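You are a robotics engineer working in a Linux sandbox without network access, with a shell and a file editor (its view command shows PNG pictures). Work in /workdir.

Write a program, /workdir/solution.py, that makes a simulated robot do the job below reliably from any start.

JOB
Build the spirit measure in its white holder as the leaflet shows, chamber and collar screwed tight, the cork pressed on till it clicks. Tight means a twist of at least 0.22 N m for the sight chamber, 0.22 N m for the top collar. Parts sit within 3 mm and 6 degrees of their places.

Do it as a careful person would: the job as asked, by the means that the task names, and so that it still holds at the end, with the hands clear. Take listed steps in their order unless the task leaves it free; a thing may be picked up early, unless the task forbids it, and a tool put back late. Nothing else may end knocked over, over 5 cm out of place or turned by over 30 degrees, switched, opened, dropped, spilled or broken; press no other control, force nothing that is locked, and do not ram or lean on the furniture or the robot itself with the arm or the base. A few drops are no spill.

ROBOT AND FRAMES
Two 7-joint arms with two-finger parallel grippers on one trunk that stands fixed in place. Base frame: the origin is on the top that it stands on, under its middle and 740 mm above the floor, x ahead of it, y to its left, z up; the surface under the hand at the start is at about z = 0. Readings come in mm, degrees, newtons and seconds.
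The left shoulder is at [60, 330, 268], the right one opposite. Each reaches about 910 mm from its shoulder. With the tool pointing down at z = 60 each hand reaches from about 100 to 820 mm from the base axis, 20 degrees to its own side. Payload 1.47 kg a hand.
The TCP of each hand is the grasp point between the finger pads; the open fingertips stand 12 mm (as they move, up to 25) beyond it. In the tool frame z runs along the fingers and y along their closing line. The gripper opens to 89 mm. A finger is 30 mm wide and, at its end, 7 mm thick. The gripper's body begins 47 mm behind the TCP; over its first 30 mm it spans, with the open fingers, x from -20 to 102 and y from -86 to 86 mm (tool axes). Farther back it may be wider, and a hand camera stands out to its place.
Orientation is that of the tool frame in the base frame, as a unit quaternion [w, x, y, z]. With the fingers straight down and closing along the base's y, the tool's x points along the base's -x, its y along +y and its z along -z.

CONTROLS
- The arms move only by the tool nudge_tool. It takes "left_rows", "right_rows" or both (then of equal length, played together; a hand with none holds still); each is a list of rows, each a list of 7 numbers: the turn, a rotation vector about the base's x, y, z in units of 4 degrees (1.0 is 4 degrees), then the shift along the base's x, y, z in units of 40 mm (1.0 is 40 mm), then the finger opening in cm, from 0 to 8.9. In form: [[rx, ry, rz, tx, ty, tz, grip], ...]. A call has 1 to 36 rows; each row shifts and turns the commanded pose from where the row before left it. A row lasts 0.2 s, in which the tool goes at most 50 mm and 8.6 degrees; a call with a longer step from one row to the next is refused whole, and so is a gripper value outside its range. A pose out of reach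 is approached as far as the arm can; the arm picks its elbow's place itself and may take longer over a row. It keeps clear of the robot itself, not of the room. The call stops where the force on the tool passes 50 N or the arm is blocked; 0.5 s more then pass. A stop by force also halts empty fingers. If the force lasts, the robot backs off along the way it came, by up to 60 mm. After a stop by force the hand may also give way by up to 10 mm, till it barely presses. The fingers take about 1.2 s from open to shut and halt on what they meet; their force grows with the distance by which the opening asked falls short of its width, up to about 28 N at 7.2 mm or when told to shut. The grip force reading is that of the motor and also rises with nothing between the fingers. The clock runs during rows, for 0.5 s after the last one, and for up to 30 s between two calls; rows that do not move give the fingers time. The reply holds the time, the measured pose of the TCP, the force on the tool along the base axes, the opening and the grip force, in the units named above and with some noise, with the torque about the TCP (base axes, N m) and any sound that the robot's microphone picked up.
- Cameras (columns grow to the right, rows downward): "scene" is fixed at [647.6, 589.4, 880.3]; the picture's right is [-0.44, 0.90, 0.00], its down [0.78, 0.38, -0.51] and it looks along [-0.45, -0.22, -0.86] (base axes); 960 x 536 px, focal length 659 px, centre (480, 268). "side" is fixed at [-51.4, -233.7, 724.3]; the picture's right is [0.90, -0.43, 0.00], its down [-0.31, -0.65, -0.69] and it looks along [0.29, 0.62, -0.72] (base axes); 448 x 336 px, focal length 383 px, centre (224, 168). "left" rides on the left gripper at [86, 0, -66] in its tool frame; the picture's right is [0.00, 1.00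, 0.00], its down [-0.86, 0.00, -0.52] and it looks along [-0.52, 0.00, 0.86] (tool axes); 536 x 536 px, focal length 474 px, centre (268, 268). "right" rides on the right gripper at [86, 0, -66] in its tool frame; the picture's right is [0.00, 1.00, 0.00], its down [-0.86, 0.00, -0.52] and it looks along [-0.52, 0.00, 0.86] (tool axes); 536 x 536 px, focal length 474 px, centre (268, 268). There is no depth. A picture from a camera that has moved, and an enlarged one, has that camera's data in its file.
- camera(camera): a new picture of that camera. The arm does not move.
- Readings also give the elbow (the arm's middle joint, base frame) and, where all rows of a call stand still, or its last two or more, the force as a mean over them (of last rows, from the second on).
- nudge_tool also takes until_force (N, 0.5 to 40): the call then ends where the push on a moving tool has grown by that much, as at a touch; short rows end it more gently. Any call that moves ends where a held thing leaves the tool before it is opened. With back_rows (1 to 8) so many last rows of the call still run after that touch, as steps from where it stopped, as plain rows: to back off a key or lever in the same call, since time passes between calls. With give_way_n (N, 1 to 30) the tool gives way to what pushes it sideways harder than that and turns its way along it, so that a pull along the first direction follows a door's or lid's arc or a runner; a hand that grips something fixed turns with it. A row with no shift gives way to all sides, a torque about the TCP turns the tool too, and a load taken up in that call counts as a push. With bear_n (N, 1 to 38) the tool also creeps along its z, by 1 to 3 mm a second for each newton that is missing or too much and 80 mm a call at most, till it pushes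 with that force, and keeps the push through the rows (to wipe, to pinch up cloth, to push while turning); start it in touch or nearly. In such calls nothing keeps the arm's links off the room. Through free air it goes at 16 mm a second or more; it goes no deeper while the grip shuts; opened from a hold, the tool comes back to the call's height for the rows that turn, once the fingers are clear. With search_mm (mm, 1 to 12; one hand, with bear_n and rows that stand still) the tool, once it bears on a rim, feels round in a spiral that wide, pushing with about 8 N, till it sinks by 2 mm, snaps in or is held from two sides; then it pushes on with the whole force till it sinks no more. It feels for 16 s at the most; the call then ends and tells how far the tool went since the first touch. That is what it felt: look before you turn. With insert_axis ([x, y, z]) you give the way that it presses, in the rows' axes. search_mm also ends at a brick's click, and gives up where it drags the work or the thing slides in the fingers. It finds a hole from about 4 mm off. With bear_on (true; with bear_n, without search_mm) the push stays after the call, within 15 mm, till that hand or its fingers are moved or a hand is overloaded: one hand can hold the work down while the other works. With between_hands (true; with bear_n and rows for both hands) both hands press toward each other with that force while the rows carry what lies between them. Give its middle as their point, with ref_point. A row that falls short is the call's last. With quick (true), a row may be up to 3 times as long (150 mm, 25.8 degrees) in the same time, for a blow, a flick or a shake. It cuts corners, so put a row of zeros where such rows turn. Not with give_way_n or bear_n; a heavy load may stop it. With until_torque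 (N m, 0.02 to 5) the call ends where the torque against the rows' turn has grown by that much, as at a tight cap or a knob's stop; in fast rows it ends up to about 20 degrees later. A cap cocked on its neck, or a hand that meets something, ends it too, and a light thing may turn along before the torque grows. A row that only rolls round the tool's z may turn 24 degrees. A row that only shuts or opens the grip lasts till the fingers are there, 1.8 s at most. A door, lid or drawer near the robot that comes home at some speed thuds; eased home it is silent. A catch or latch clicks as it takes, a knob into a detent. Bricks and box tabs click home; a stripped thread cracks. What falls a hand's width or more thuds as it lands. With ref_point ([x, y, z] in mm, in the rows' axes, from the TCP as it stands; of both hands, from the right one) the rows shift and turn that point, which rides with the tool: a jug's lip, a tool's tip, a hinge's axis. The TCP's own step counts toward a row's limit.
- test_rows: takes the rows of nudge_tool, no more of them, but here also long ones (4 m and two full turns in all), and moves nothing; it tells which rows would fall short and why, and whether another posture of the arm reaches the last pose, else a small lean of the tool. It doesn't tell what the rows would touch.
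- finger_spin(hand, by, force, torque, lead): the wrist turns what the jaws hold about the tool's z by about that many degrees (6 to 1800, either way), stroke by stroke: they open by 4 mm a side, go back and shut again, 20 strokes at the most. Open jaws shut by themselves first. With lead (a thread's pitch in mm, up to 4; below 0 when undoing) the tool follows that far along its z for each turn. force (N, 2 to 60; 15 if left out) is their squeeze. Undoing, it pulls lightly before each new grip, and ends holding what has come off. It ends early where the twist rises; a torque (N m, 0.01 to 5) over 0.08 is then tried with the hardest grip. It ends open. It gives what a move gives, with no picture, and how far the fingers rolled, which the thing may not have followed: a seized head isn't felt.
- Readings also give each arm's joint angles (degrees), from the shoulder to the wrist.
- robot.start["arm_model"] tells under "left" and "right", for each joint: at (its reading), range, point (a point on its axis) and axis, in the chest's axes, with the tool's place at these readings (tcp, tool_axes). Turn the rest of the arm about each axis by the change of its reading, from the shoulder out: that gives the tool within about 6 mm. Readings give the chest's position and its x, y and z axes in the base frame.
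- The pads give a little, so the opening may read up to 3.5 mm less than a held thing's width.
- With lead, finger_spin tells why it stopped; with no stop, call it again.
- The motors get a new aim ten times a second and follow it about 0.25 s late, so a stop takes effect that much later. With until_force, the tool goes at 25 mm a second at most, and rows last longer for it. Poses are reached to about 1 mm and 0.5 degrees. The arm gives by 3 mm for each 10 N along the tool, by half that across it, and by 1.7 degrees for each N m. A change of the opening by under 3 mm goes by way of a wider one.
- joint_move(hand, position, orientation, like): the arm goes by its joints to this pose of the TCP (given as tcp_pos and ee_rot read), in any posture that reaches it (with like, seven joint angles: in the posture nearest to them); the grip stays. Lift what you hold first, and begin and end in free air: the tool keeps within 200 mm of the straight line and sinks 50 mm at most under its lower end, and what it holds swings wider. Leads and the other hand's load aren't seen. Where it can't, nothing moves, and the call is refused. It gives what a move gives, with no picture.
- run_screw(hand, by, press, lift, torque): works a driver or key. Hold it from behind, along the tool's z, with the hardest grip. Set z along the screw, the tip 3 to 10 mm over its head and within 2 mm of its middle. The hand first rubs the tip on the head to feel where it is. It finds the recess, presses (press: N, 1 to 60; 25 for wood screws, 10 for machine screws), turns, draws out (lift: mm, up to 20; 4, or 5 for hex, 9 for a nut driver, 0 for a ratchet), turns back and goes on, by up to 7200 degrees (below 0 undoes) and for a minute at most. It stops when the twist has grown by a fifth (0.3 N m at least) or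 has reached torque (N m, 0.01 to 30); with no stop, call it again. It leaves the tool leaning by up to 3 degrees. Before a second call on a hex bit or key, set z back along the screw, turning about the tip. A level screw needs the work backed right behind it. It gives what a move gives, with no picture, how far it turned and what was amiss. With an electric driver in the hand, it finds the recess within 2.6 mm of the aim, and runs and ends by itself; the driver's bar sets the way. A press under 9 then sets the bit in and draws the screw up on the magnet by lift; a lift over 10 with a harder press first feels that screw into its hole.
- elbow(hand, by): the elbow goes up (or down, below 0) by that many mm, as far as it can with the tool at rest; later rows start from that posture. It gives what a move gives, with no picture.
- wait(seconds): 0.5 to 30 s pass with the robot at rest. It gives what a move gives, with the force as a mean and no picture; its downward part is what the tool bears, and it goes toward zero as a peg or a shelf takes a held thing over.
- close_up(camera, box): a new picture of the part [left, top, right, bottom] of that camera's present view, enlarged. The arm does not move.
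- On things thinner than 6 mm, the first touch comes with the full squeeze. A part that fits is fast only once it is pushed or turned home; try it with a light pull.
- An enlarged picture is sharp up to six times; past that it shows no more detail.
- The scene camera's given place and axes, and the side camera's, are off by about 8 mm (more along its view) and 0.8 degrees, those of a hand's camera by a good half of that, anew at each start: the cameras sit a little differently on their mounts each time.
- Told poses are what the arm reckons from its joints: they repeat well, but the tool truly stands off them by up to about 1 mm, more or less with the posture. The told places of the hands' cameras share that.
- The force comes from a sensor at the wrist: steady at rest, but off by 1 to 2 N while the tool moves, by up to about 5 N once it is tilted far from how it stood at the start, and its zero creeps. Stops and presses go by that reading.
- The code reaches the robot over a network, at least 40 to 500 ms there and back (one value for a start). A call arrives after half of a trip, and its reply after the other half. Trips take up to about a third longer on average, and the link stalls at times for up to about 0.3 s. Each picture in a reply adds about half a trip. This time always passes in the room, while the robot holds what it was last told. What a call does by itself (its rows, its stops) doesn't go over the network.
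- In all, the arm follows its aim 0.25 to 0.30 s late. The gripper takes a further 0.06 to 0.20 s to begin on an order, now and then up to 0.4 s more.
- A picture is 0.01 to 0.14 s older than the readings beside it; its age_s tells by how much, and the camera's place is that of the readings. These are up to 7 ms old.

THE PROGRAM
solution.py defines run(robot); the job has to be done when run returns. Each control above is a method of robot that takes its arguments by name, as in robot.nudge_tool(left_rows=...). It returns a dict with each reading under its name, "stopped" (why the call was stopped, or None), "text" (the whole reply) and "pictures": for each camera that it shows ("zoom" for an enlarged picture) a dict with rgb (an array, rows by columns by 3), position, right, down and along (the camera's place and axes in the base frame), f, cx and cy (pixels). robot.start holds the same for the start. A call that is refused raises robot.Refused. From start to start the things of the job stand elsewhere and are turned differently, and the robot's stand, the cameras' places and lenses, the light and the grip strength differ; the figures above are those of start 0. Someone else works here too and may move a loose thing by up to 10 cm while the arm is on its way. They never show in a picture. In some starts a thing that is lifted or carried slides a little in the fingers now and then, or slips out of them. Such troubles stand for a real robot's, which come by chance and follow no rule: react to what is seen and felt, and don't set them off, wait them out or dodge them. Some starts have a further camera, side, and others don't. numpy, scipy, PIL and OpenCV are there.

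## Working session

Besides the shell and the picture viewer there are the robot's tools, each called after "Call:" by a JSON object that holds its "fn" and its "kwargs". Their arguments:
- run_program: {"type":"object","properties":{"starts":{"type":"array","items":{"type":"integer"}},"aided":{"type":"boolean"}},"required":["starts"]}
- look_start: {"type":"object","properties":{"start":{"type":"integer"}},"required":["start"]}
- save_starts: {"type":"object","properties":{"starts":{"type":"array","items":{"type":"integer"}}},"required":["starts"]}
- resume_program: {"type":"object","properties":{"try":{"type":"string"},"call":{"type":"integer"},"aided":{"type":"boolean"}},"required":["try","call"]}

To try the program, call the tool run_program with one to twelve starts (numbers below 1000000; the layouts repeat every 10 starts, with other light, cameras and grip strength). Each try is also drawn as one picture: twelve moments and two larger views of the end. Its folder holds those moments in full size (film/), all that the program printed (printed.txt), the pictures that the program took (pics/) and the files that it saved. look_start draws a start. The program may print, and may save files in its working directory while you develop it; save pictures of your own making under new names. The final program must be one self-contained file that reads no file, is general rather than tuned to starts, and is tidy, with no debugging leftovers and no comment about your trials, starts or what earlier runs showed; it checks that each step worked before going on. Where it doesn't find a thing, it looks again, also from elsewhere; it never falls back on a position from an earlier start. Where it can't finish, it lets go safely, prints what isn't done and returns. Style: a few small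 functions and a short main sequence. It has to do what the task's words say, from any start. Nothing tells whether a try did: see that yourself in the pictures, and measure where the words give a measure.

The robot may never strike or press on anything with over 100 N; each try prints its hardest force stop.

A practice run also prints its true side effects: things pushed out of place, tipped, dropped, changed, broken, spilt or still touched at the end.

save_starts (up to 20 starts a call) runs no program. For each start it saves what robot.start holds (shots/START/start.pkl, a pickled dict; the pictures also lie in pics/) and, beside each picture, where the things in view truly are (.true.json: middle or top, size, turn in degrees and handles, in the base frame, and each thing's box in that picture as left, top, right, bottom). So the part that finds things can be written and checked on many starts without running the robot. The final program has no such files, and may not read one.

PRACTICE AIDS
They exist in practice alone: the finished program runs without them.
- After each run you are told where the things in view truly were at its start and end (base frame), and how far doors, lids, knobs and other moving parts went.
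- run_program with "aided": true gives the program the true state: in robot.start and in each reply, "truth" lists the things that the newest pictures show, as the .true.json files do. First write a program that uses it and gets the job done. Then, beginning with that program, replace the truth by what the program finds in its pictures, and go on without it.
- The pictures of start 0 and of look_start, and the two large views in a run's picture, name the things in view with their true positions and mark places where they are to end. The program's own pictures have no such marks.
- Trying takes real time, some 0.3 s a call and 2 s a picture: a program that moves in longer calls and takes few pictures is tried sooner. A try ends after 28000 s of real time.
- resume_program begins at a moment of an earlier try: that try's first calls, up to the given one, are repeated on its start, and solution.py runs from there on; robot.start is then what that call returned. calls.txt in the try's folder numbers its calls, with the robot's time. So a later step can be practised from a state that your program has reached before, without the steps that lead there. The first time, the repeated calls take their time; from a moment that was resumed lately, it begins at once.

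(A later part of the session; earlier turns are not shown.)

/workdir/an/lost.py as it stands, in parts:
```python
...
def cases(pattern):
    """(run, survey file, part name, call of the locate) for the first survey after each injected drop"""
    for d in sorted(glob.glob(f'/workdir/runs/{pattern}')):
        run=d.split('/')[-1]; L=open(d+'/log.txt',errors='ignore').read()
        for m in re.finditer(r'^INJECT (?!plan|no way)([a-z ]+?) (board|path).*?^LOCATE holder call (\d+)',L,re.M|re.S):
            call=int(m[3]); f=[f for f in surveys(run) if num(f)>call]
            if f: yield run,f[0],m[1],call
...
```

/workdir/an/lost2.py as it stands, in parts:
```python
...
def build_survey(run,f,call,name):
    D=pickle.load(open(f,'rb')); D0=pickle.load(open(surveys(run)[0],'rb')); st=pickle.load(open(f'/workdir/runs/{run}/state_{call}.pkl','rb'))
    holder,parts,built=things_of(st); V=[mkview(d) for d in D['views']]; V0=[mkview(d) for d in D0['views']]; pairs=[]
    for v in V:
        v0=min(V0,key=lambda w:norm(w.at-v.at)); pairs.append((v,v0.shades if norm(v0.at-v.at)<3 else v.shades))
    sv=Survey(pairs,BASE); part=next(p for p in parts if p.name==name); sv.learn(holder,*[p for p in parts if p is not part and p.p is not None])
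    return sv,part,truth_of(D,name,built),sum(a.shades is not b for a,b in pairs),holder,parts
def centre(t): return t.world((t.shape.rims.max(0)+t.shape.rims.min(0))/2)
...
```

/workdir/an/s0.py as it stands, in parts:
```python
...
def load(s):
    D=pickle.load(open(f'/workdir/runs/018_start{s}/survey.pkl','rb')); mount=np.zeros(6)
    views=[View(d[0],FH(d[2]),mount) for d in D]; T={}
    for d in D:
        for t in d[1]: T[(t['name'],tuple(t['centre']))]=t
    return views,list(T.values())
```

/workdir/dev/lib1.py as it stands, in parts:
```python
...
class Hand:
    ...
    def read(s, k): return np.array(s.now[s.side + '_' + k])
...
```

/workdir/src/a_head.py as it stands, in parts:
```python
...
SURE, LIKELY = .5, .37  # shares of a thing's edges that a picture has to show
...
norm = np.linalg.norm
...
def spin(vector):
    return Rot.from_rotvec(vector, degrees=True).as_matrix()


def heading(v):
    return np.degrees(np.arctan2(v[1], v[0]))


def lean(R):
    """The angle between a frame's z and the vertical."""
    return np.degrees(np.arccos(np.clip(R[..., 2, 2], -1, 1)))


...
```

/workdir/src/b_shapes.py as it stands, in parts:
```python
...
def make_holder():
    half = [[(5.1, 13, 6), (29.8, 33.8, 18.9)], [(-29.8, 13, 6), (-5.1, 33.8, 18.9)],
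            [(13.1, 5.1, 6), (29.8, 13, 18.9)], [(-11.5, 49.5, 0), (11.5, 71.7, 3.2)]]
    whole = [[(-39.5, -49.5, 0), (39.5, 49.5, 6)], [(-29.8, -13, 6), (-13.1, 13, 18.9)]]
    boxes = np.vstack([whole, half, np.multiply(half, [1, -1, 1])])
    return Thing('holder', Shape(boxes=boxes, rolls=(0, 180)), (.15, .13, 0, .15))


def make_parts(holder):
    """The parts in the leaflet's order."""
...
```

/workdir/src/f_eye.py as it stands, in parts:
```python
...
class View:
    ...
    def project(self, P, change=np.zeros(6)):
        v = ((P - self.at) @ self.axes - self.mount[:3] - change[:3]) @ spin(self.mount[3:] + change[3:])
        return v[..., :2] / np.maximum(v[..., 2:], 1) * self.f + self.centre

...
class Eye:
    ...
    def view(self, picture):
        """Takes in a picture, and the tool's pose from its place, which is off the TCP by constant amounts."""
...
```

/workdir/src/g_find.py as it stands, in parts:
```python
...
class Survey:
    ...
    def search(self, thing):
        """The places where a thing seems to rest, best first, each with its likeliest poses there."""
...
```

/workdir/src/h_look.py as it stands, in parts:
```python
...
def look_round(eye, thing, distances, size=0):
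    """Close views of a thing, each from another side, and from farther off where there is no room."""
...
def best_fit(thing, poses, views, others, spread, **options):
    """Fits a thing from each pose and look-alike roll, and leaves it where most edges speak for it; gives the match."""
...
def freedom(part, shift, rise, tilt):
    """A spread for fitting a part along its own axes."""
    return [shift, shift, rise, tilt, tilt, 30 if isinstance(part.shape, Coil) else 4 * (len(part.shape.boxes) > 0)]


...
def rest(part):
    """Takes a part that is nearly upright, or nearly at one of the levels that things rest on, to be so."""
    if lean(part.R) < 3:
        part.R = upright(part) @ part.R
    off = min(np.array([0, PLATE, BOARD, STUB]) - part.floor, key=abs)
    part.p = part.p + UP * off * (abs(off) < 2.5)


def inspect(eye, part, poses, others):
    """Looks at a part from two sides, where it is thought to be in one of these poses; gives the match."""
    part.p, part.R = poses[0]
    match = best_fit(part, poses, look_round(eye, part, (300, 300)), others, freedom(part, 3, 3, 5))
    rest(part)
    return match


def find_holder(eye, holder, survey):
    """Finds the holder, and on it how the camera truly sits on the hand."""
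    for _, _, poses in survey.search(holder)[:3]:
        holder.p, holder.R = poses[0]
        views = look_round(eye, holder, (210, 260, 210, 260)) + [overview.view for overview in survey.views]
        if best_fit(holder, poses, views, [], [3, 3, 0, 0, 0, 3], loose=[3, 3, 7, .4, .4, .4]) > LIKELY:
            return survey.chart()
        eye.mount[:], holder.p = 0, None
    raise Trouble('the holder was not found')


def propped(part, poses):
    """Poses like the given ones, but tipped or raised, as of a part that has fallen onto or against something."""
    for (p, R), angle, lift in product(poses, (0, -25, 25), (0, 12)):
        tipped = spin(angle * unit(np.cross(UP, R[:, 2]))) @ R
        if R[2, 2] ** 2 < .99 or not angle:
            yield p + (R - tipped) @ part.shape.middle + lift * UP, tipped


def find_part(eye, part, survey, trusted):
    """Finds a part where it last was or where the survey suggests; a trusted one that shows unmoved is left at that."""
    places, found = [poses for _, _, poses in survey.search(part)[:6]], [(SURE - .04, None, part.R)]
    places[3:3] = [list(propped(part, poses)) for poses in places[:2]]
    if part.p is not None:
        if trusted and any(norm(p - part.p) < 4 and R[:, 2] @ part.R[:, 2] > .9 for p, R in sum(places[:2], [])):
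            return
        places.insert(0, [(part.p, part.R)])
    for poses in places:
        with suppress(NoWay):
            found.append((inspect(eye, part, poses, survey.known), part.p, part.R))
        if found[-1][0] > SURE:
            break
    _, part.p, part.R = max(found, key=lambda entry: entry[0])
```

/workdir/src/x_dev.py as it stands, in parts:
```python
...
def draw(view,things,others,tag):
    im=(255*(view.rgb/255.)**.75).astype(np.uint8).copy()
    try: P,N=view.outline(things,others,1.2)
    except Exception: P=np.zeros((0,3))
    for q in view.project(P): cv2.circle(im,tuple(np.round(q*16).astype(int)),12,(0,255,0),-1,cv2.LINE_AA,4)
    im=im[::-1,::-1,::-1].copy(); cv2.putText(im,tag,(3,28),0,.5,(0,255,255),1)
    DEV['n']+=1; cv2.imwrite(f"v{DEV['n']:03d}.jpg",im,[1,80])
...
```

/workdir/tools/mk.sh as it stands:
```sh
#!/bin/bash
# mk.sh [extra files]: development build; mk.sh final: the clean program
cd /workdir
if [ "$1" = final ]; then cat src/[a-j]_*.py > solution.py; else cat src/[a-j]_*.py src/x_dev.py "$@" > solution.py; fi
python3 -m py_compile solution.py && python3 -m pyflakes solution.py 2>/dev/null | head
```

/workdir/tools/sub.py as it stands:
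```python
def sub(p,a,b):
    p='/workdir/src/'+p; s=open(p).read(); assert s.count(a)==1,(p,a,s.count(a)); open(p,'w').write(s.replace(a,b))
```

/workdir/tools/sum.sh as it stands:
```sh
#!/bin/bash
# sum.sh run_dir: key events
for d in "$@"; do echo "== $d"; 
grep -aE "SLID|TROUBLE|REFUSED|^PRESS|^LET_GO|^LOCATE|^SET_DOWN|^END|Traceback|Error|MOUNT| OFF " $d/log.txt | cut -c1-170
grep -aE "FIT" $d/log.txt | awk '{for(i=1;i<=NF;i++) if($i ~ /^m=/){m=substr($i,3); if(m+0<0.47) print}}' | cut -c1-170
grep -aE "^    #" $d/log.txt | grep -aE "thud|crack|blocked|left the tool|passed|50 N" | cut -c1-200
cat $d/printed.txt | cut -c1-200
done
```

```bash
cd /workdir && export OMP_NUM_THREADS=1 && cat > an/lost4.py <<'EOF'
exec(open('/workdir/an/lost2.py').read())
out=[]
for pat,want in (('045*',['133body','131collar','130spring','132body']),('046*',['133body','135collar','130spring','132spring','134plunger','132body'])):
  for run,f,name,call in cases(pat):
    if f'{run[-3:]}{name.split()[-1]}' not in want: continue
    sv,part,t,k,holder,parts=build_survey(run,f,call,name); c=np.array(t['centre'],float); mount=sv.views[0].view.mount; pl=sv.search(part); pics=[]
    for j in sorted(glob.glob(f'/workdir/runs/{run}/pics/*_zoom.json'),key=lambda s:int(os.path.basename(s).split('_')[0])):
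        n=int(os.path.basename(j).split('_')[0])
        if n<num(f) or n>num(f)+110: continue
        v=pic(run,os.path.basename(j)[:-5],mount); off=norm(v.project(c)-268)/v.f*norm(c-v.eye); size=536/v.f*norm(c-v.eye)
        if off<25 and norm(c-v.eye)>250 and size<part.shape.size+45: pics.append(os.path.basename(j)[:-5])
    print(run,name,t['tilt'],pics[:6])
    if len(pics)>1: out.append((run,name,pics[:2],mount,[p[2] for p in pl[:2]],t,[(q.name,q.p,q.R) for q in sv.known]))
pickle.dump(out,open('/workdir/an/lean.pkl','wb'))
EOF
python3 an/lost4.py
```

```text
045_start130 spring 82 []
045_start131 top collar 55 ['648_zoom', '651_zoom', '655_zoom', '685_zoom', '689_zoom']
045_start132 valve body 76 ['169_zoom', '172_zoom']
045_start133 valve body 0 ['184_zoom', '187_zoom', '193_zoom', '199_zoom', '207_zoom', '210_zoom']
046_start130 spring 82 ['192_zoom', '195_zoom']
046_start132 valve body 104 ['166_zoom', '169_zoom']
046_start132 spring 81 ['352_zoom', '356_zoom']
046_start133 valve body 134 ['190_zoom', '194_zoom', '196_zoom', '205_zoom', '209_zoom', '212_zoom']
046_start134 plunger 103 ['355_zoom', '359_zoom']
046_start135 top collar 21 ['630_zoom', '633_zoom', '635_zoom', '638_zoom', '640_zoom', '643_zoom']
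```

```bash
cd /workdir && export OMP_NUM_THREADS=1 && cat > an/lost5.py <<'EOF'
exec(open('/workdir/an/lost2.py').read())
def jolted(part,poses,rng,a,s):
    for p,R in poses:
        Q=spin(rng.normal(0,a,3))@R
        yield p+(R-Q)@part.shape.middle+rng.normal(0,s,3),Q
def climb(part,poses,views,others,rng):
    match=best_fit(part,poses,views,others,freedom(part,3,3,5)); log=[match]
    for k in range(6):
        if match>SURE: break
        best=(part.p,part.R)
        match=best_fit(part,[best,*jolted(part,poses+[best]*5,rng,A,S)],views,others,freedom(part,*SP)); log.append(match)
    return log
A,S,SP=eval(sys.argv[2])
for n,(run,name,pics,mount,places,t,known) in enumerate(pickle.load(open('/workdir/an/lean.pkl','rb'))):
    if run[-3:]+name[-4:] in('132body',): continue
    holder=make_holder(); parts=make_parts(holder); T={q.name:q for q in [holder,*parts]}; others=[]
    for nm,p,R in known: T[nm].p,T[nm].R=p,R; others.append(T[nm])
    part=T[name]; views=[pic(run,p,mount) for p in pics]; t0=time.time(); line=''
    for seed in range(2):
        log=climb(part,places[0],views,others,np.random.default_rng(seed+int(sys.argv[1])))
        line+=f' | {np.round(np.array(log)*100).astype(int)} err {norm(centre(part)-t["centre"]):.1f} lean {lean(part.R):.0f}'
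        if len(log)==1: break
    print(run[:3],run[-3:],name,t['tilt'],line,f'{time.time()-t0:.0f}s',flush=True)
EOF
(timeout 560 python3 an/lost5.py 0 '(15,5,(4,4,8))' > /tmp/l0 2>&1 &  timeout 560 python3 an/lost5.py 0 '(22,7,(5,5,12))' > /tmp/l1 2>&1; wait); cat /tmp/l0; echo; cat /tmp/l1
```

```text
045 131 top collar 55  | [23 27 28 29 29 28 27] err 24.2 lean 125 | [23 22 27 27 31 32 31] err 32.4 lean 121 39s
045 133 valve body 0  | [33 33 33 33 33 47 47] err 10.2 lean 0 | [33 65] err 1.4 lean 0 214s
046 130 spring 82  | [48 60] err 0.4 lean 81 | [44 60] err 0.4 lean 81 62s
046 132 spring 81  | [66] err 0.6 lean 80 10s
046 133 valve body 134  | [19 19 18 27 29 28 34] err 7.1 lean 134 | [19 17 22 24 23 24 24] err 28.6 lean 85 148s
046 134 plunger 103  | [68] err 1.5 lean 103 1s
046 135 top collar 21  | [31 70] err 1.0 lean 21 | [28 34 70] err 0.9 lean 21 7s

045 131 top collar 55  | [23 22 25 29 29 29 29] err 13.6 lean 123 | [23 21 24 27 28 28 29] err 25.9 lean 132 38s
045 133 valve body 0  | [33 33 33 33 33 33 33] err 14.5 lean 2 | [33 65] err 1.4 lean 0 216s
046 130 spring 82  | [48 60] err 0.4 lean 81 | [41 60] err 0.4 lean 81 62s
046 132 spring 81  | [66] err 0.6 lean 80 10s
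046 133 valve body 134  | [19 22 29 31 29 29 38] err 19.3 lean 121 | [19 19 20 21 29 30 30] err 25.6 lean 119 143s
046 134 plunger 103  | [68] err 1.5 lean 103 1s
046 135 top collar 21  | [31 70] err 0.9 lean 21 | [28 37 70] err 0.9 lean 21 7s
```

```bash
cd /workdir && export OMP_NUM_THREADS=1 && cat > an/lost6.py <<'EOF'
exec(open('/workdir/an/lost2.py').read())
for n,(run,name,pics,mount,places,t,known) in enumerate(pickle.load(open('/workdir/an/lean.pkl','rb'))):
    if run[-3:]+name[-4:] in('132body','132ring','134nger') or n%2!=int(sys.argv[1]): continue
    holder=make_holder(); parts=make_parts(holder); T={q.name:q for q in [holder,*parts]}; others=[]
    for nm,p,R in known: T[nm].p,T[nm].R=p,R; others.append(T[nm])
    part=T[name]; views=[pic(run,p,mount) for p in pics]; t0=time.time(); line=''
    for sp in ((3,3,5),(4,4,9)):
        m=best_fit(part,list(propped(part,places[0])),views,others,freedom(part,*sp))
        line+=f' | {m:.2f} err {norm(centre(part)-t["centre"]):.1f} lean {lean(part.R):.0f}'
    print(run[:3],run[-3:],name,t['tilt'],line,f'{time.time()-t0:.0f}s',[(int(lean(R)),int(heading(R[:,2]))) for p,R in places[0]],flush=True)
    if 'collar' in name and t['tilt']==55: cv2.imwrite('/tmp/a.png',np.hstack([draw(v,[part],others) for v in views]))
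EOF
(timeout 560 python3 an/lost6.py 0 > /tmp/l0 2>&1 &  timeout 560 python3 an/lost6.py 1 > /tmp/l1 2>&1; wait); cat /tmp/l0 /tmp/l1
```

```text
045 131 top collar 55  | 0.55 err 1.9 lean 55 | 0.71 err 1.4 lean 55 11s [(0, 0), (90, 82), (112, 10), (112, 92), (112, 41)]
045 133 valve body 0  | 0.65 err 1.4 lean 0 | 0.65 err 1.4 lean 0 96s [(0, 0), (103, -82), (103, -59), (0, 0), (103, -59)]
046 133 valve body 134  | 0.31 err 4.5 lean 121 | 0.27 err 19.4 lean 119 52s [(0, 0), (103, -82), (103, -22), (103, 0), (103, 37)]
046 135 top collar 21  | 0.26 err 35.3 lean 133 | 0.50 err 1.0 lean 19 8s [(112, 154), (112, 174), (0, 0), (112, 72), (90, -174)]
046 130 spring 82  | 0.60 err 0.4 lean 99 | 0.60 err 0.4 lean 81 103s [(0, 0), (90, -120), (90, 45), (90, -149), (90, 29)]
```

View /tmp/a.png

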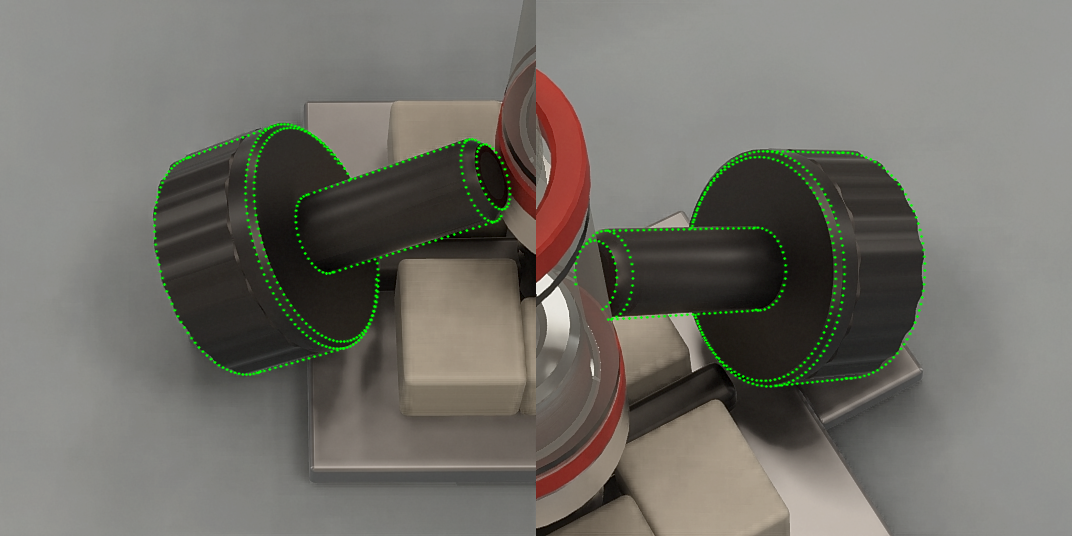

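```bash
cd /workdir && export OMP_NUM_THREADS=1 && cat > /tmp/e.py <<'EOF'
exec(open('/workdir/tools/sub.py').read())
s=open('/workdir/src/h_look.py').read()
a=s.index('def propped('); b=s.index('def find_part(')
prop=s[a:b]; s=s[:a]+s[b:]
a=s.index('def inspect('); b=s.index('def find_holder(')
s=s[:a]+prop+'''def inspect(eye, part, poses, others, thorough):
    """Looks at a part from two sides, where it is thought to be in one of these poses; gives the match."""
    part.p, part.R = poses[0]
    views = look_round(eye, part, (300, 300))
    match = best_fit(part, poses, views, others, freedom(part, 3, 3, 5))
    if match < SURE and thorough:
        match = best_fit(part, [(part.p, part.R), *propped(part, poses)], views, others, freedom(part, 4, 4, 9))
    rest(part)
    return match


'''+s[b:]
open('/workdir/src/h_look.py','w').write(s)
sub('h_look.py','''    places[3:3] = [list(propped(part, poses)) for poses in places[:2]]
''','')
sub('h_look.py','''    for poses in places:
        with suppress(NoWay):
            found.append((inspect(eye, part, poses, survey.known), part.p, part.R))''','''    for rank, poses in enumerate(places):
        with suppress(NoWay):
            found.append((inspect(eye, part, poses, survey.known, rank < 3), part.p, part.R))''')
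EOF
python3 /tmp/e.py; mkdir -p old/src_v7 && cp src/* old/src_v7/; tools/mk.sh final; awk 'length>120{print FILENAME": "FNR}' solution.py; tools/mk.sh; tools/sum.sh runs/046_start13[0-2,4,5] | grep -v "FIT inspect\|LOCATE\|LET_GO\|MOUNT\|Setback\|TROUBLE in add" | cut -c1-150
```

```text
== runs/046_start130
SET_DOWN  call 181 t=367 real=500
    #183 371s joint  p=[439.1 281.6 118. ] lean=15 yaw=-137 gap=26.9 g=11.8 F=[ 0.3  0.7 -0.4] q=[ -5   1   7 135  12  56  38] OFF [ 27.   1. -25. 135
  SLID spring [-5.  -0.4  2.2] 6.0
SET_DOWN  call 203 t=395 real=522
SET_DOWN  call 310 t=563 real=684
  SLID lower seal [ 1.7 -0.2  2.1] 0.7
  TROUBLE in pick: the lower seal is not seen in the fingers
  TROUBLE in take: the lower seal is not seen in the fingers
  SLID lower seal [2.1 0.  1.3] 3.6
SET_DOWN  call 578 t=989 real=1095
  SLID upper seal [-0.3  0.1  2.9] 2.0
END t=1336 real=1509 calls=727 mem=618
  FIT seen_on_measure[0.38,0.37,0.37,0.38,0.39,0.37,0.38,0.31,0.29,0.3,0.31,0.3,0.43,0.42,0.45,0.42,0.43,0.42] spring v31 m=0.45 p=[299.  356.8  48. ]
  FIT pick spring v40 m=0.41 p=[413.2 277.8   6.9] d=[ 0.1  2.4 -0.5] lean=83.6 yaw=-138 ERR=[-1.9  1.5  1.4] tilt=90
  FIT check_grip spring v41 m=0.39 p=[424.3 265.6  88.1] d=[ 0.  -0.1  0. ] lean=81.0 yaw=-140 ERR=[-1.9  0.3  0.2] tilt=90
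  FIT check_grip spring v42 m=0.40 p=[420.1 270.4  90.2] d=[0. 0. 0.] lean=89.6 yaw=-137 ERR=[-6.   5.   0.3] tilt=90
  FIT check_grip spring v43 m=0.40 p=[420.9 239.9  42.3] d=[-0. -0.  0.] lean=0.5 yaw=-1 ERR=[-1.  -1.1 -7.7] tilt=1
  FIT check_grip spring v44 m=0.40 p=[421.  239.9  42.3] d=[0. 0. 0.] lean=0.4 yaw=2 ERR=[-0.9 -1.1 -7.7] tilt=1
  FIT seen_on_measure[0.18,0.17,0.17] plunger v53 m=0.17 p=[305.5 346.1  60.1] d=[ 0.1 -2.6  2.3] lean=5.2 yaw=36 ERR=[ 214.3 -246.8   76. ] tilt=90
  FIT check_grip lower seal v70 m=0.12 p=[311.5 439.2 162. ] d=[ 0.1 -0.2 -0. ] lean=10.9 yaw=-150 ERR=[ -4.  -62.1 143.9] tilt=0
  FIT check_grip lower seal v71 m=0.13 p=[309.9 438.9 158.5] d=[-0.   0.1 -0.1] lean=11.4 yaw=-150 ERR=[ -5.6 -62.5 140.4] tilt=0
  FIT seen_on_measure[0.42,0.42,0.37,0.41,0.3,0.38,0.29,0.33,0.41] lower seal v72 m=0.41 p=[303.3 349.9  45. ] d=[-1.3  0.9 -1. ] lean=16.2 yaw=0 ERR=
  FIT measure[0.42,0.4] lower seal v83 m=0.40 p=[303.2 348.7  44.2] d=[-1.6 -0.1 -1.8] lean=0.8 yaw=-0 ERR=[  0.2   2.7 -15.8] tilt=38
  FIT check_grip lower seal v87 m=0.09 p=[302.7 346.1 139.4] d=[ 0.1  0.  -0.1] lean=39.4 yaw=30 ERR=[-7.5 -5.4 78.8] tilt=35
  FIT check_grip lower seal v88 m=0.09 p=[305.2 347.5 137.5] d=[-0.  -0.1 -0. ] lean=31.7 yaw=32 ERR=[-4.7 -3.7 77. ] tilt=35
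  FIT check_grip lower seal v89 m=0.10 p=[304.5 342.4 179.8] d=[ 0.1 -0.   0. ] lean=35.6 yaw=31 ERR=[ -5.6  -9.  119.2] tilt=35
  FIT check_grip lower seal v90 m=0.10 p=[305.4 342.7 177.2] d=[ 0.  -0.1  0.1] lean=26.5 yaw=33 ERR=[ -4.3  -8.5 116.9] tilt=35
  FIT seen_on_measure[0.19,0.16,0.2] sight chamber v107 m=0.20 p=[305.3 349.   47. ] d=[ 1.3 -1.  -5. ] lean=7.2 yaw=1 ERR=[ 80.2 221.3  61.7] tilt=90
  FIT check_grip sight chamber v118 m=0.44 p=[348.6 158.7  46.5] d=[ 0. -0. -0.] lean=0.4 yaw=-171 ERR=[-0.7 -0.3  0.5] tilt=0
  FIT check_grip sight chamber v119 m=0.44 p=[348.6 158.7  46.5] d=[ 0. -0.  0.] lean=0.4 yaw=-171 ERR=[-0.7 -0.3  0.5] tilt=0
    #521 886s nudge  p=[240.4 290.8 145.1] lean=19 yaw=180 gap=60.7 g=0.1 F=[ 0.7  0.6 -1.1]   thud 
t=1336 real=1509 calls=727
== runs/046_start131
  SLID lower seal [ 0.4 -0.3  7. ] 0.9
  SLID top collar [ 0.9 -2.   0.6] 3.4
SET_DOWN  call 440 t=786 real=846
SET_DOWN  call 465 t=821 real=876
  TROUBLE in pick: the top collar is no longer where it was
  TROUBLE in take: the top collar is no longer where it was
SET_DOWN  call 542 t=937 real=968
SET_DOWN  call 566 t=971 real=996
END t=1247 real=1260 calls=714 mem=567
  FIT check_grip lower seal v42 m=0.35 p=[214.6 597.2  99.1] d=[-0. -0.  0.] lean=1.5 yaw=15 ERR=[-0.3  0.3  5.1] tilt=0
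  FIT check_grip lower seal v44 m=0.13 p=[262.6 518.6 159. ] d=[ 0.1 -0.  -0. ] lean=22.4 yaw=-0 ERR=[ -5.6   1.6 155.7] tilt=171
  FIT check_grip lower seal v45 m=0.15 p=[264.5 518.6 159.6] d=[ 0.  0. -0.] lean=15.5 yaw=0 ERR=[ -3.3   1.5 156.5] tilt=171
  FIT seen_on_measure[0.44,0.43,0.38,0.38,0.31,0.42,0.32,0.32,0.41] lower seal v46 m=0.41 p=[304.8 451.5  45. ] d=[-1.6  0.8 -1. ] lean=16.1 yaw=-0 ER
  FIT measure[0.38,0.42] lower seal v57 m=0.42 p=[306.9 451.   37.3] d=[ 0.6  0.7 -8.7] lean=6.3 yaw=28 ERR=[  1.6  -2.8 -22.8] tilt=141
  FIT check_grip upper seal v79 m=0.07 p=[247.6 598.  159.7] d=[ 0.  0. -0.] lean=14.5 yaw=-120 ERR=[ -4.8  -5.7 149.6] tilt=0
  FIT check_grip upper seal v80 m=0.13 p=[251.3 604.3 174.3] d=[0.  0.1 0.1] lean=6.2 yaw=-120 ERR=[ -0.5   1.6 164.3] tilt=0
  FIT seen_on_measure[0.44,0.37,0.38,0.41,0.4,0.36,0.32,0.38,0.44] upper seal v81 m=0.44 p=[305.3 448.8  98.1] d=[ 0.6 -1.7 -3.8] lean=18.4 yaw=28 ERR
  FIT seen_on_measure[0.18,0.16,0.19] top collar v93 m=0.19 p=[305.6 449.9 104.6] d=[ 0.9 -0.4 -3.4] lean=12.0 yaw=30 ERR=[ 93.2  13.2 115. ] tilt=111
  FIT pick top collar v107 m=0.22 p=[296.  318.4  20.2] d=[-3.3  2.8  0.2] lean=89.9 yaw=-149 ERR=[-7.4 10.1  4.2] tilt=112
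  FIT seen_on_measure[0.18,0.16,0.17] top collar v108 m=0.17 p=[304.5 449.6 108.9] d=[-0.2 -0.6  0.9] lean=4.3 yaw=30 ERR=[-14.3 163.7 119.8] tilt=112
  FIT seen_on_measure[0.21,0.21,0.2] cork v137 m=0.20 p=[306.9 456.2 151. ] d=[ 1.7  5.8 11.6] lean=6.9 yaw=-103 ERR=[ -8.6 132.8 150.9] tilt=0
    #164 298s nudge  p=[264.3 518.5 144.4] lean=23 yaw=0 gap=62.6 g=0.0 F=[0.4 0.1 0.4]   thud 
    #304 582s nudge  p=[246.5 596.3 137.6] lean=12 yaw=-120 gap=61.9 g=0.0 F=[0.5 0.4 0.5]   thud 
    #381 697s nudge  p=[275.7 369.  147.7] lean=23 yaw=-120 gap=62.6 g=0.2 F=[0.8 0.4 0.6]   thud 
    #647 1150s nudge  p=[311.5 409.  201.8] lean=20 yaw=165 gap=47.9 g=0.0 F=[0.4 0.2 0.3]   thud 
t=1247 real=1260 calls=714
== runs/046_start132
SET_DOWN  call 152 t=376 real=501
  TROUBLE in pick: the valve body is no longer where it was
  TROUBLE in take: the valve body is no longer where it was
SET_DOWN  call 223 t=536 real=646
SET_DOWN  call 327 t=753 real=865
  SLID plunger [-1.  -0.2  1.7] 1.0
  TROUBLE in pick: something is in the way of the fingers at the lower seal
  TROUBLE in take: something is in the way of the fingers at the lower seal
  SLID lower seal [1.5 0.5 2.1] 0.1
END t=1636 real=1776 calls=735 mem=606
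  FIT seen_on_measure[0.2,0.16,0.18,0.19,0.2,0.17,0.16,0.16,0.22,0.17,0.2,0.17] valve body v25 m=0.22 p=[307.  400.   15.3] d=[ 2.1 -0.1  9.3] lean=3.
  FIT pick valve body v32 m=0.20 p=[301.8 226.2  26.7] d=[-0.1 -0.3 -0.1] lean=90.2 yaw=-0 ERR=[-0.3  1.2  5.7] tilt=105
  FIT seen_on_measure[0.15,0.15,0.2,0.13,0.22,0.14,0.21,0.12,0.22,0.15,0.2,0.15] valve body v33 m=0.22 p=[304.2 397.5  13.4] d=[-0.8 -2.5  7.4] lean=4
  FIT seen_on_measure[0.38,0.35,0.39,0.35,0.39,0.38,0.3,0.32,0.36,0.34,0.26,0.26,0.39,0.39,0.39,0.37,0.38,0.38] spring v48 m=0.39 p=[303.6 400.9  47.3
  FIT seen_on_measure[0.26,0.19,0.28] plunger v65 m=0.28 p=[310.5 401.4  52.4] d=[ 5.1  1.3 -6.5] lean=4.4 yaw=166 ERR=[  50.6 -175.2   42.3] tilt=0
  FIT check_grip lower seal v79 m=0.07 p=[245.6 593.  108.7] d=[-0.  -0.1  0.1] lean=20.6 yaw=-0 ERR=[-5.4 -1.  98.5] tilt=0
  FIT check_grip lower seal v80 m=0.09 p=[249.5 593.3 103.6] d=[ 0.  -0.   0.1] lean=26.9 yaw=-0 ERR=[-1.8 -0.8 93.3] tilt=0
  FIT seen_on_measure[0.41,0.36,0.29,0.34,0.31,0.34,0.36,0.31,0.43] lower seal v81 m=0.43 p=[306.6 400.9  42.7] d=[ 1.   0.9 -3.3] lean=17.1 yaw=-2 ER
  FIT seen_on_measure[0.44,0.42,0.29,0.4,0.4,0.34,0.34,0.33,0.45] lower seal v88 m=0.45 p=[306.4 398.5  45. ] d=[ 0.8 -1.5 -1. ] lean=15.8 yaw=2 ERR=[
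  FIT measure[0.38,0.39] lower seal v99 m=0.39 p=[307.  400.   46.7] d=[1.4 0.2 0.7] lean=2.3 yaw=-45 ERR=[ -2.1  -2.  -12.4] tilt=37
t=1636 real=1776 calls=735
== runs/046_start134
  SLID spring [ 1.7  0.1 -1.6] 3.8
SET_DOWN  call 329 t=683 real=846
  SLID upper seal [ 0.7 -0.6 -1.9] 0.4
  SLID upper seal [-9.1  0.4  1.5] 5.1
  SLID upper seal [ 2.  -1.  -2.5] 7.2
  TROUBLE in pick: the upper seal is not seen in the fingers
  TROUBLE in take: the upper seal is not seen in the fingers
END t=1340 real=1531 calls=635 mem=639
  FIT seen_on_measure[0.18,0.17,0.19,0.19,0.22,0.18,0.19,0.19,0.21,0.18,0.2,0.19] valve body v25 m=0.21 p=[306.6 301.   13.9] d=[1.8 0.9 7.9] lean=3.7
  FIT seen_on_measure[0.32,0.35,0.33,0.33,0.3,0.33,0.22,0.29,0.27,0.26,0.29,0.27,0.31,0.35,0.33,0.32,0.32,0.31] spring v41 m=0.35 p=[311.5 299.   47.7
  FIT seen_on_measure[0.25,0.23,0.24] plunger v55 m=0.24 p=[305.7 295.9  59.6] d=[ 0.6 -3.5 -0.2] lean=4.6 yaw=-102 ERR=[-72.9 -75.2  74.5] tilt=103
  FIT sight_base spring v68 m=0.46 p=[306.2 297.7  52.9] d=[ 0.7 -1.2 -0.1] lean=2.1 yaw=-123 ERR=[ 0.9 -1.   0.9] tilt=0
  FIT check_grip upper seal v88 m=0.06 p=[303.6 443.9 159.7] d=[ 0.  -0.1  0. ] lean=19.9 yaw=180 ERR=[-15.4   1.8 143.5] tilt=19
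  FIT check_grip upper seal v89 m=0.07 p=[302.7 443.6 162.2] d=[ 0.1 -0.4 -0.2] lean=16.0 yaw=180 ERR=[-16.1   1.5 146.1] tilt=19
  FIT seen_on_measure[0.42,0.41,0.36,0.38,0.38,0.41,0.4,0.3,0.42] upper seal v90 m=0.42 p=[306.2 300.6  98.8] d=[ 1.7  0.2 -3. ] lean=13.2 yaw=-61 ERR
  FIT check_grip upper seal v97 m=0.19 p=[324.5 440.3  98. ] d=[0.1 0.  0.2] lean=18.6 yaw=75 ERR=[-1.5  4.2 -2.2] tilt=19
  FIT check_grip upper seal v98 m=0.42 p=[327.9 433.7  96.9] d=[ 0.3 -0.4  0.3] lean=24.1 yaw=75 ERR=[ 1.8 -2.1 -3.4] tilt=19
  FIT measure[0.4,0.41] upper seal v102 m=0.41 p=[304.8 300.   97.2] d=[ 0.2 -0.1 -4.8] lean=1.1 yaw=62 ERR=[ -0.2  -0.1 -12.8] tilt=13
  FIT check_grip upper seal v106 m=0.08 p=[304.2 300.3 190.1] d=[-0.  -0.1 -0. ] lean=12.5 yaw=127 ERR=[ 0.7 -1.2 88. ] tilt=0
  FIT check_grip upper seal v107 m=0.10 p=[305.8 298.1 195.9] d=[ 0.1  0.1 -0. ] lean=16.8 yaw=127 ERR=[ 2.4 -3.6 93.8] tilt=0
  FIT check_grip upper seal v108 m=0.11 p=[305.1 300.7 232.7] d=[-0.   0.1  0. ] lean=16.7 yaw=127 ERR=[  1.6  -1.  130.6] tilt=0
  FIT check_grip upper seal v109 m=0.11 p=[304.9 300.6 233.2] d=[-0.1 -0.1  0.2] lean=14.8 yaw=127 ERR=[  1.4  -1.  131.1] tilt=0
t=1340 real=1531 calls=635
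== runs/046_start135
    #44 94s joint  p=[147.4 797.2 211.5] lean=0 yaw=-60 gap=88.7 g=0.1 F=[0.  0.3 0. ] q=[-69   2 -11 117   1  61  40] OFF [-91.   2.  12. 117.  -0.  
SET_DOWN  call 159 t=362 real=462
SET_DOWN  call 297 t=594 real=667
  SLID lower seal [ 0.1  0.  -0.1] 11.1
  SLID lower seal [3.2 0.1 3.2] 1.3
    #648 1287s joint  p=[175.5 761.9 265.9] lean=21 yaw=150 gap=88.7 g=0.1 F=[ 0.1  0.2 -0.2] q=[ -86    0    2  111   19   78 -120] OFF [-112.    0. 
    #649 1289s joint  p=[167.1 762.9 308.7] lean=21 yaw=150 gap=88.7 g=0.0 F=[-0.1 -0.1 -0.1] q=[ -86    0    0  104   18   85 -119] OFF [-138.   -1. 
    REFUSED joint_move [  63.   10.   10.  105.   12.   80. -141.] it found no way there; nothing moved
  TROUBLE in pick: the size ring is no longer where it was
  TROUBLE in take: the size ring is no longer where it was
END t=1619 real=1695 calls=801 mem=566
  FIT seen_on_measure[0.21,0.17,0.2,0.19,0.22,0.2,0.19,0.2,0.22,0.2,0.21,0.21] valve body v25 m=0.22 p=[254.3 550.8  14.2] d=[-0.7  0.5  8.2] lean=3.1
  FIT seen_on_measure[0.2,0.2,0.2] plunger v48 m=0.20 p=[253.6 556.   68.1] d=[-1.8  5.8 10.4] lean=12.5 yaw=103 ERR=[   9.8 -152.2   73.5] tilt=90
  FIT check_grip lower seal v69 m=0.08 p=[231.3 625.  162.6] d=[ 0.1 -0.   0.1] lean=1.9 yaw=0 ERR=[  3.2   1.  152.6] tilt=0
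  FIT check_grip lower seal v70 m=0.10 p=[228.4 625.3 160. ] d=[0.  0.1 0. ] lean=4.4 yaw=-0 ERR=[  0.1   1.3 150. ] tilt=0
  FIT seen_on_measure[0.39,0.39,0.31,0.25,0.28,0.31,0.37,0.32,0.37] lower seal v71 m=0.37 p=[256.  552.9  45.6] d=[ 0.9  2.5 -0.4] lean=25.6 yaw=180 E
  FIT measure[0.38,0.34] lower seal v84 m=0.34 p=[255.2 552.7  48.4] d=[0.3 2.3 2.4] lean=4.8 yaw=-60 ERR=[  2.1  -0.6 -11.6] tilt=35
  FIT check_grip lower seal v88 m=0.35 p=[250.2 555.7 139.6] d=[-0.1  0.   0. ] lean=34.5 yaw=-46 ERR=[ 0.1 -0.1  4.1] tilt=36
  FIT seen_on_measure[0.2,0.15,0.2] top collar v116 m=0.20 p=[254.2 551.1 105.4] d=[-0.1  0.8 -2.6] lean=6.5 yaw=-60 ERR=[  66.7 -203.9   90.2] tilt=2
  FIT seen_on_measure[0.17,0.14,0.18] top collar v136 m=0.18 p=[253.9 550.3 107.6] d=[-0.5  0.  -0.4] lean=6.6 yaw=-60 ERR=[  66.9 -210.8   92.4] tilt
  FIT pick size ring v157 m=0.07 p=[ 54.5 779.8  -0.1] d=[-0.2  0.  -0.1] lean=0.0 yaw=45 ERR=[65.5 18.8 -0.6] tilt=0
  FIT seen_on_measure[0.31,0.25,0.11,0.11,0.11,0.13,0.13,0.11,0.34] size ring v158 m=0.34 p=[257.2 553.5 121.1] d=[ 2.4  2.5 -6.5] lean=14.0 yaw=-13 E
    #348 670s nudge  p=[224.5 624.4 143.5] lean=7 yaw=0 gap=62.5 g=0.0 F=[-0.3  0.2  0.3]   thud 
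t=1619 real=1695 calls=801
```

Call:
{"fn": "run_program", "kwargs": {"starts": [136,137,138,139,140,141], "aided": true}}

```text
start 136: the program ran to its end; ended at 710 s after 307 calls; force stops 0; side effects: none; picture: runs/047_start136/film.png
truly, at the start (base frame, mm): valve body middle [247.0, 273.0, 30.0], turned -141.0 degrees; valve spring middle [328.0, 352.0, 19.0], turned -17.0 degrees; plunger middle [252.0, 406.0, 25.0], turned -168.0 degrees; chamber seal middle [144.0, 579.0, 21.0], turned 24.0 degrees; chamber seal middle [176.0, 506.0, 21.0], turned 24.0 degrees; size ring middle [176.0, 383.0, 6.0], turned 47.0 degrees; sight chamber middle [395.0, 276.0, 34.0], turned 160.0 degrees; top collar middle [405.0, 395.0, 27.0], turned 37.0 degrees; bottle cork middle [352.0, 169.0, 13.0], turned -128.0 degrees; shaker mat middle [255.0, 35.0, 3.0], turned -90.0 degrees; shaker leaflet middle [559.0, -180.0, 133.0], turned -90.0 degrees; linen organiser middle [152.0, 910.0, 18.0], turned -180.0 degrees; measure leaflet middle [578.0, 396.0, 133.0], turned -92.0 degrees; drying board middle [197.0, 558.0, 16.0], turned -66.0 degrees; small shaker middle [250.0, -153.0, 68.0], turned -90.0 degrees; divider middle [380.0, 745.0, 34.0], turned 180.0 degrees
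truly, at the end (base frame, mm): valve body middle [312.0, 400.0, 36.0], turned -89.0 degrees; valve spring middle [305.0, 400.0, 65.0], turned -2.0 degrees; plunger middle [306.0, 401.0, 83.0], turned 178.0 degrees; chamber seal middle [305.0, 400.0, 49.0], turned -35.0 degrees; chamber seal middle [305.0, 399.0, 105.0], turned -6.0 degrees; size ring middle [305.0, 400.0, 134.0], turned 32.0 degrees; sight chamber middle [305.0, 400.0, 86.0], turned 178.0 degrees; top collar middle [305.0, 400.0, 135.0], turned 24.0 degrees; bottle cork middle [305.0, 400.0, 153.0], turned -84.0 degrees; measure leaflet middle [578.0, 396.0, 133.0], turned -92.0 degrees; drying board middle [197.0, 558.0, 16.0], turned -66.0 degrees; grip block middle [335.0, -380.0, 61.0], turned -90.0 degrees; mixing ball middle [335.0, -458.0, 26.0], turned 0.0 degrees; shaker tray middle [285.0, -380.0, 7.0], turned -90.0 degrees; divider middle [380.0, 745.0, 34.0], turned 180.0 degrees; neck seal middle [335.0, -302.0, 9.0], turned 0.0 degrees
t=709 real=844 calls=307

start 137: the program ran to its end; ended at 847 s after 354 calls; force stops 0; side effects: none; picture: runs/047_start137/film.png
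truly, at the start (base frame, mm): valve body middle [233.0, 292.0, 30.0], turned 52.0 degrees; valve spring middle [240.0, 416.0, 7.0], turned -90.0 degrees; plunger middle [141.0, 580.0, 25.0], turned -48.0 degrees; chamber seal middle [256.0, 618.0, 21.0], turned -4.0 degrees; chamber seal middle [251.0, 538.0, 21.0], turned -4.0 degrees; size ring middle [381.0, 249.0, 6.0], turned -134.0 degrees; sight chamber middle [430.0, 426.0, 34.0], turned -102.0 degrees; top collar middle [415.0, 336.0, 27.0], turned 47.0 degrees; bottle cork middle [180.0, 213.0, 13.0], turned 12.0 degrees; shaker leaflet middle [559.0, -180.0, 133.0], turned -90.0 degrees; shaker mat middle [255.0, 35.0, 3.0], turned -90.0 degrees; small shaker middle [250.0, -153.0, 68.0], turned -90.0 degrees; linen organiser middle [152.0, 910.0, 18.0], turned -180.0 degrees; measure leaflet middle [599.0, 396.0, 133.0], turned -89.0 degrees; drying board middle [293.0, 576.0, 16.0], turned -94.0 degrees; divider middle [380.0, 745.0, 34.0], turned 180.0 degrees
truly, at the end (base frame, mm): valve body middle [312.0, 400.0, 36.0], turned -89.0 degrees; valve spring middle [305.0, 400.0, 65.0], turned -130.0 degrees; plunger middle [306.0, 400.0, 83.0], turned -107.0 degrees; chamber seal middle [305.0, 400.0, 49.0], turned -49.0 degrees; chamber seal middle [305.0, 401.0, 105.0], turned -17.0 degrees; size ring middle [305.0, 400.0, 134.0], turned -104.0 degrees; sight chamber middle [305.0, 400.0, 86.0], turned -109.0 degrees; top collar middle [305.0, 400.0, 135.0], turned 53.0 degrees; bottle cork middle [305.0, 400.0, 153.0], turned 57.0 degrees; drying board middle [293.0, 576.0, 16.0], turned -94.0 degrees; measure leaflet middle [599.0, 396.0, 133.0], turned -89.0 degrees; grip block middle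 [335.0, -380.0, 61.0], turned -90.0 degrees; mixing ball middle [335.0, -458.0, 26.0], turned 0.0 degrees; shaker tray middle [285.0, -380.0, 7.0], turned -90.0 degrees; divider middle [380.0, 745.0, 34.0], turned 180.0 degrees; divider rest middle [380.0, 745.0, 10.0], turned 180.0 degrees
t=846 real=944 calls=354

start 138: the program ran to its end; ended at 716 s after 313 calls; force stops 0; side effects: none; picture: runs/047_start138/film.png
truly, at the start (base frame, mm): valve body middle [115.0, 614.0, 30.0], turned 0.0 degrees; plunger middle [141.0, 491.0, 25.0], turned -172.0 degrees; chamber seal middle [225.0, 653.0, 21.0], turned 8.0 degrees; chamber seal middle [236.0, 574.0, 21.0], turned 8.0 degrees; size ring middle [437.0, 436.0, 6.0], turned 60.0 degrees; sight chamber middle [248.0, 317.0, 34.0], turned -178.0 degrees; top collar middle [181.0, 345.0, 27.0], turned 107.0 degrees; bottle cork middle [395.0, 325.0, 13.0], turned -6.0 degrees; shaker leaflet middle [559.0, -130.0, 133.0], turned -90.0 degrees; small shaker middle [250.0, -103.0, 68.0], turned -90.0 degrees; shaker mat middle [255.0, 85.0, 3.0], turned -90.0 degrees; linen organiser middle [152.0, 960.0, 18.0], turned -180.0 degrees; drying board middle [270.0, 619.0, 16.0], turned -82.0 degrees; divider middle [380.0, 795.0, 34.0], turned 180.0 degrees; measure leaflet middle [592.0, 353.0, 133.0], turned -89.0 degrees; divider rest middle [380.0, 795.0, 10.0], turned 180.0 degrees
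truly, at the end (base frame, mm): valve body middle [311.0, 450.0, 36.0], turned -89.0 degrees; valve spring middle [304.0, 450.0, 65.0], turned 16.0 degrees; plunger middle [303.0, 449.0, 83.0], turned 156.0 degrees; chamber seal middle [306.0, 451.0, 49.0], turned -21.0 degrees; chamber seal middle [305.0, 449.0, 105.0], turned -17.0 degrees; size ring middle [305.0, 451.0, 134.0], turned 75.0 degrees; sight chamber middle [305.0, 450.0, 86.0], turned -157.0 degrees; top collar middle [305.0, 450.0, 135.0], turned 112.0 degrees; bottle cork middle [305.0, 450.0, 153.0], turned 24.0 degrees; drying board middle [270.0, 619.0, 16.0], turned -82.0 degrees; measure leaflet middle [592.0, 353.0, 133.0], turned -89.0 degrees; grip block middle [335.0, -330.0, 61.0], turned -90.0 degrees; mixing ball middle [335.0, -408.0, 26.0], turned 0.0 degrees; divider middle [380.0, 795.0, 34.0], turned 180.0 degrees; shaker tray middle [285.0, -330.0, 7.0], turned -90.0 degrees; divider rest middle [380.0, 795.0, 10.0], turned 180.0 degrees
t=716 real=857 calls=313

start 139: the program ran to its end; ended at 657 s after 315 calls; force stops 0; side effects: none; picture: runs/047_start139/film.png
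truly, at the start (base frame, mm): valve body middle [158.0, 483.0, 30.0], turned 83.0 degrees; valve spring middle [340.0, 266.0, 13.0], turned -83.0 degrees; plunger middle [374.0, 675.0, 25.0], turned 167.0 degrees; chamber seal middle [262.0, 585.0, 21.0], turned 13.0 degrees; chamber seal middle [281.0, 507.0, 21.0], turned 13.0 degrees; size ring middle [322.0, 204.0, 6.0], turned 96.0 degrees; sight chamber middle [434.0, 415.0, 34.0], turned 73.0 degrees; top collar middle [233.0, 225.0, 27.0], turned 135.0 degrees; bottle cork middle [428.0, 323.0, 13.0], turned 81.0 degrees; linen organiser middle [152.0, 910.0, 18.0], turned -180.0 degrees; shaker mat middle [255.0, 35.0, 3.0], turned -90.0 degrees; shaker leaflet middle [559.0, -180.0, 133.0], turned -90.0 degrees; small shaker middle [250.0, -153.0, 68.0], turned -90.0 degrees; divider middle [380.0, 745.0, 34.0], turned 180.0 degrees; drying board middle [310.0, 555.0, 16.0], turned -77.0 degrees; measure leaflet middle [589.0, 321.0, 133.0], turned -94.0 degrees
truly, at the end (base frame, mm): valve body middle [312.0, 400.0, 36.0], turned -89.0 degrees; valve spring middle [305.0, 399.0, 65.0], turned -54.0 degrees; plunger middle [305.0, 399.0, 83.0], turned 138.0 degrees; chamber seal middle [306.0, 399.0, 105.0], turned -30.0 degrees; chamber seal middle [305.0, 399.0, 49.0], turned 0.0 degrees; size ring middle [305.0, 400.0, 134.0], turned 141.0 degrees; sight chamber middle [305.0, 400.0, 86.0], turned 64.0 degrees; top collar middle [305.0, 400.0, 135.0], turned 172.0 degrees; bottle cork middle [305.0, 400.0, 153.0], turned 95.0 degrees; drying board middle [310.0, 555.0, 16.0], turned -77.0 degrees; measure leaflet middle [589.0, 321.0, 133.0], turned -94.0 degrees; grip block middle [335.0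, -380.0, 61.0], turned -90.0 degrees; mixing ball middle [335.0, -458.0, 26.0], turned 0.0 degrees; shaker tray middle [285.0, -380.0, 7.0], turned -90.0 degrees; divider middle [380.0, 745.0, 34.0], turned 180.0 degrees; divider rest middle [380.0, 745.0, 10.0], turned 180.0 degrees
t=657 real=813 calls=315

start 140: the program ran to its end; ended at 826 s after 385 calls; force stops 0; side effects: none; picture: runs/047_start140/film.png
truly, at the start (base frame, mm): valve body middle [121.0, 202.0, 30.0], turned -70.0 degrees; valve spring middle [196.0, 595.0, 13.0], turned -118.0 degrees; plunger middle [147.0, 558.0, 25.0], turned 119.0 degrees; chamber seal middle [318.0, 580.0, 21.0], turned -3.0 degrees; chamber seal middle [314.0, 500.0, 21.0], turned -3.0 degrees; size ring middle [389.0, 370.0, 6.0], turned -146.0 degrees; sight chamber middle [221.0, 296.0, 34.0], turned -58.0 degrees; top collar middle [97.0, 79.0, 27.0], turned 56.0 degrees; bottle cork middle [216.0, 356.0, 13.0], turned -73.0 degrees; shaker mat middle [255.0, -15.0, 3.0], turned -90.0 degrees; linen organiser middle [152.0, 860.0, 18.0], turned -180.0 degrees; small shaker middle [250.0, -203.0, 68.0], turned -90.0 degrees; shaker leaflet middle [559.0, -230.0, 133.0], turned -90.0 degrees; measure leaflet middle [611.0, 313.0, 133.0], turned -89.0 degrees; divider middle [380.0, 695.0, 34.0], turned 180.0 degrees
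truly, at the end (base frame, mm): valve body middle [311.0, 350.0, 36.0], turned -89.0 degrees; chamber seal middle [304.0, 350.0, 49.0], turned -47.0 degrees; chamber seal middle [305.0, 351.0, 105.0], turned -2.0 degrees; size ring middle [305.0, 350.0, 134.0], turned 169.0 degrees; sight chamber middle [305.0, 350.0, 86.0], turned -34.0 degrees; top collar middle [305.0, 350.0, 135.0], turned 77.0 degrees; bottle cork middle [305.0, 350.0, 153.0], turned -163.0 degrees; drying board middle [356.0, 537.0, 16.0], turned -93.0 degrees; measure leaflet middle [611.0, 313.0, 133.0], turned -89.0 degrees; grip block middle [335.0, -430.0, 61.0], turned -90.0 degrees; mixing ball middle [335.0, -508.0, 26.0], turned 0.0 degrees; shaker tray middle [285.0, -430.0, 7.0], turned -90.0 degrees; neck seal middle [335.0, -352.0, 9.0], turned 0.0 degrees; divider middle [380.0, 695.0, 34.0], turned 180.0 degrees; divider rest middle [380.0, 695.0, 10.0], turned 180.0 degrees
Setback: the sight chamber was not found
t=826 real=965 calls=385

start 141: the program ran to its end; ended at 713 s after 362 calls; force stops 0; side effects: none; picture: runs/047_start141/film.png
truly, at the start (base frame, mm): valve body middle [99.0, 578.0, 30.0], turned -36.0 degrees; valve spring middle [357.0, 609.0, 13.0], turned -84.0 degrees; plunger middle [362.0, 548.0, 25.0], turned 141.0 degrees; chamber seal middle [214.0, 677.0, 21.0], turned 0.0 degrees; chamber seal middle [214.0, 597.0, 21.0], turned 0.0 degrees; size ring middle [192.0, 466.0, 6.0], turned 9.0 degrees; sight chamber middle [308.0, 305.0, 34.0], turned -45.0 degrees; top collar middle [228.0, 280.0, 27.0], turned 27.0 degrees; bottle cork middle [336.0, 214.0, 13.0], turned -36.0 degrees; shaker leaflet middle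 [559.0, -130.0, 133.0], turned -90.0 degrees; small shaker middle [250.0, -103.0, 68.0], turned -90.0 degrees; shaker mat middle [255.0, 85.0, 3.0], turned -90.0 degrees; neck seal middle [335.0, -252.0, 9.0], turned 0.0 degrees; drying board middle [254.0, 637.0, 16.0], turned -90.0 degrees; linen organiser middle [152.0, 960.0, 18.0], turned -180.0 degrees; grip block middle [335.0, -330.0, 61.0], turned -90.0 degrees
truly, at the end (base frame, mm): valve body middle [312.0, 450.0, 36.0], turned -89.0 degrees; chamber seal middle [305.0, 451.0, 49.0], turned -40.0 degrees; chamber seal middle [305.0, 450.0, 105.0], turned -6.0 degrees; size ring middle [305.0, 450.0, 134.0], turned 42.0 degrees; sight chamber middle [305.0, 450.0, 86.0], turned -23.0 degrees; top collar middle [305.0, 450.0, 135.0], turned 62.0 degrees; bottle cork middle [305.0, 450.0, 153.0], turned -5.0 degrees; measure leaflet middle [522.0, 441.0, 133.0], turned -94.0 degrees; drying board middle [254.0, 637.0, 16.0], turned -90.0 degrees; grip block middle [335.0, -330.0, 61.0], turned -90.0 degrees; mixing ball middle [335.0, -408.0, 26.0], turned 0.0 degrees; divider middle [380.0, 795.0, 34.0], turned 180.0 degrees; shaker tray middle [285.0, -330.0, 7.0], turned -90.0 degrees; divider rest middle [380.0, 795.0, 10.0], turned 180.0 degrees
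Setback: the size ring is not seen in the fingers
t=713 real=841 calls=362
```

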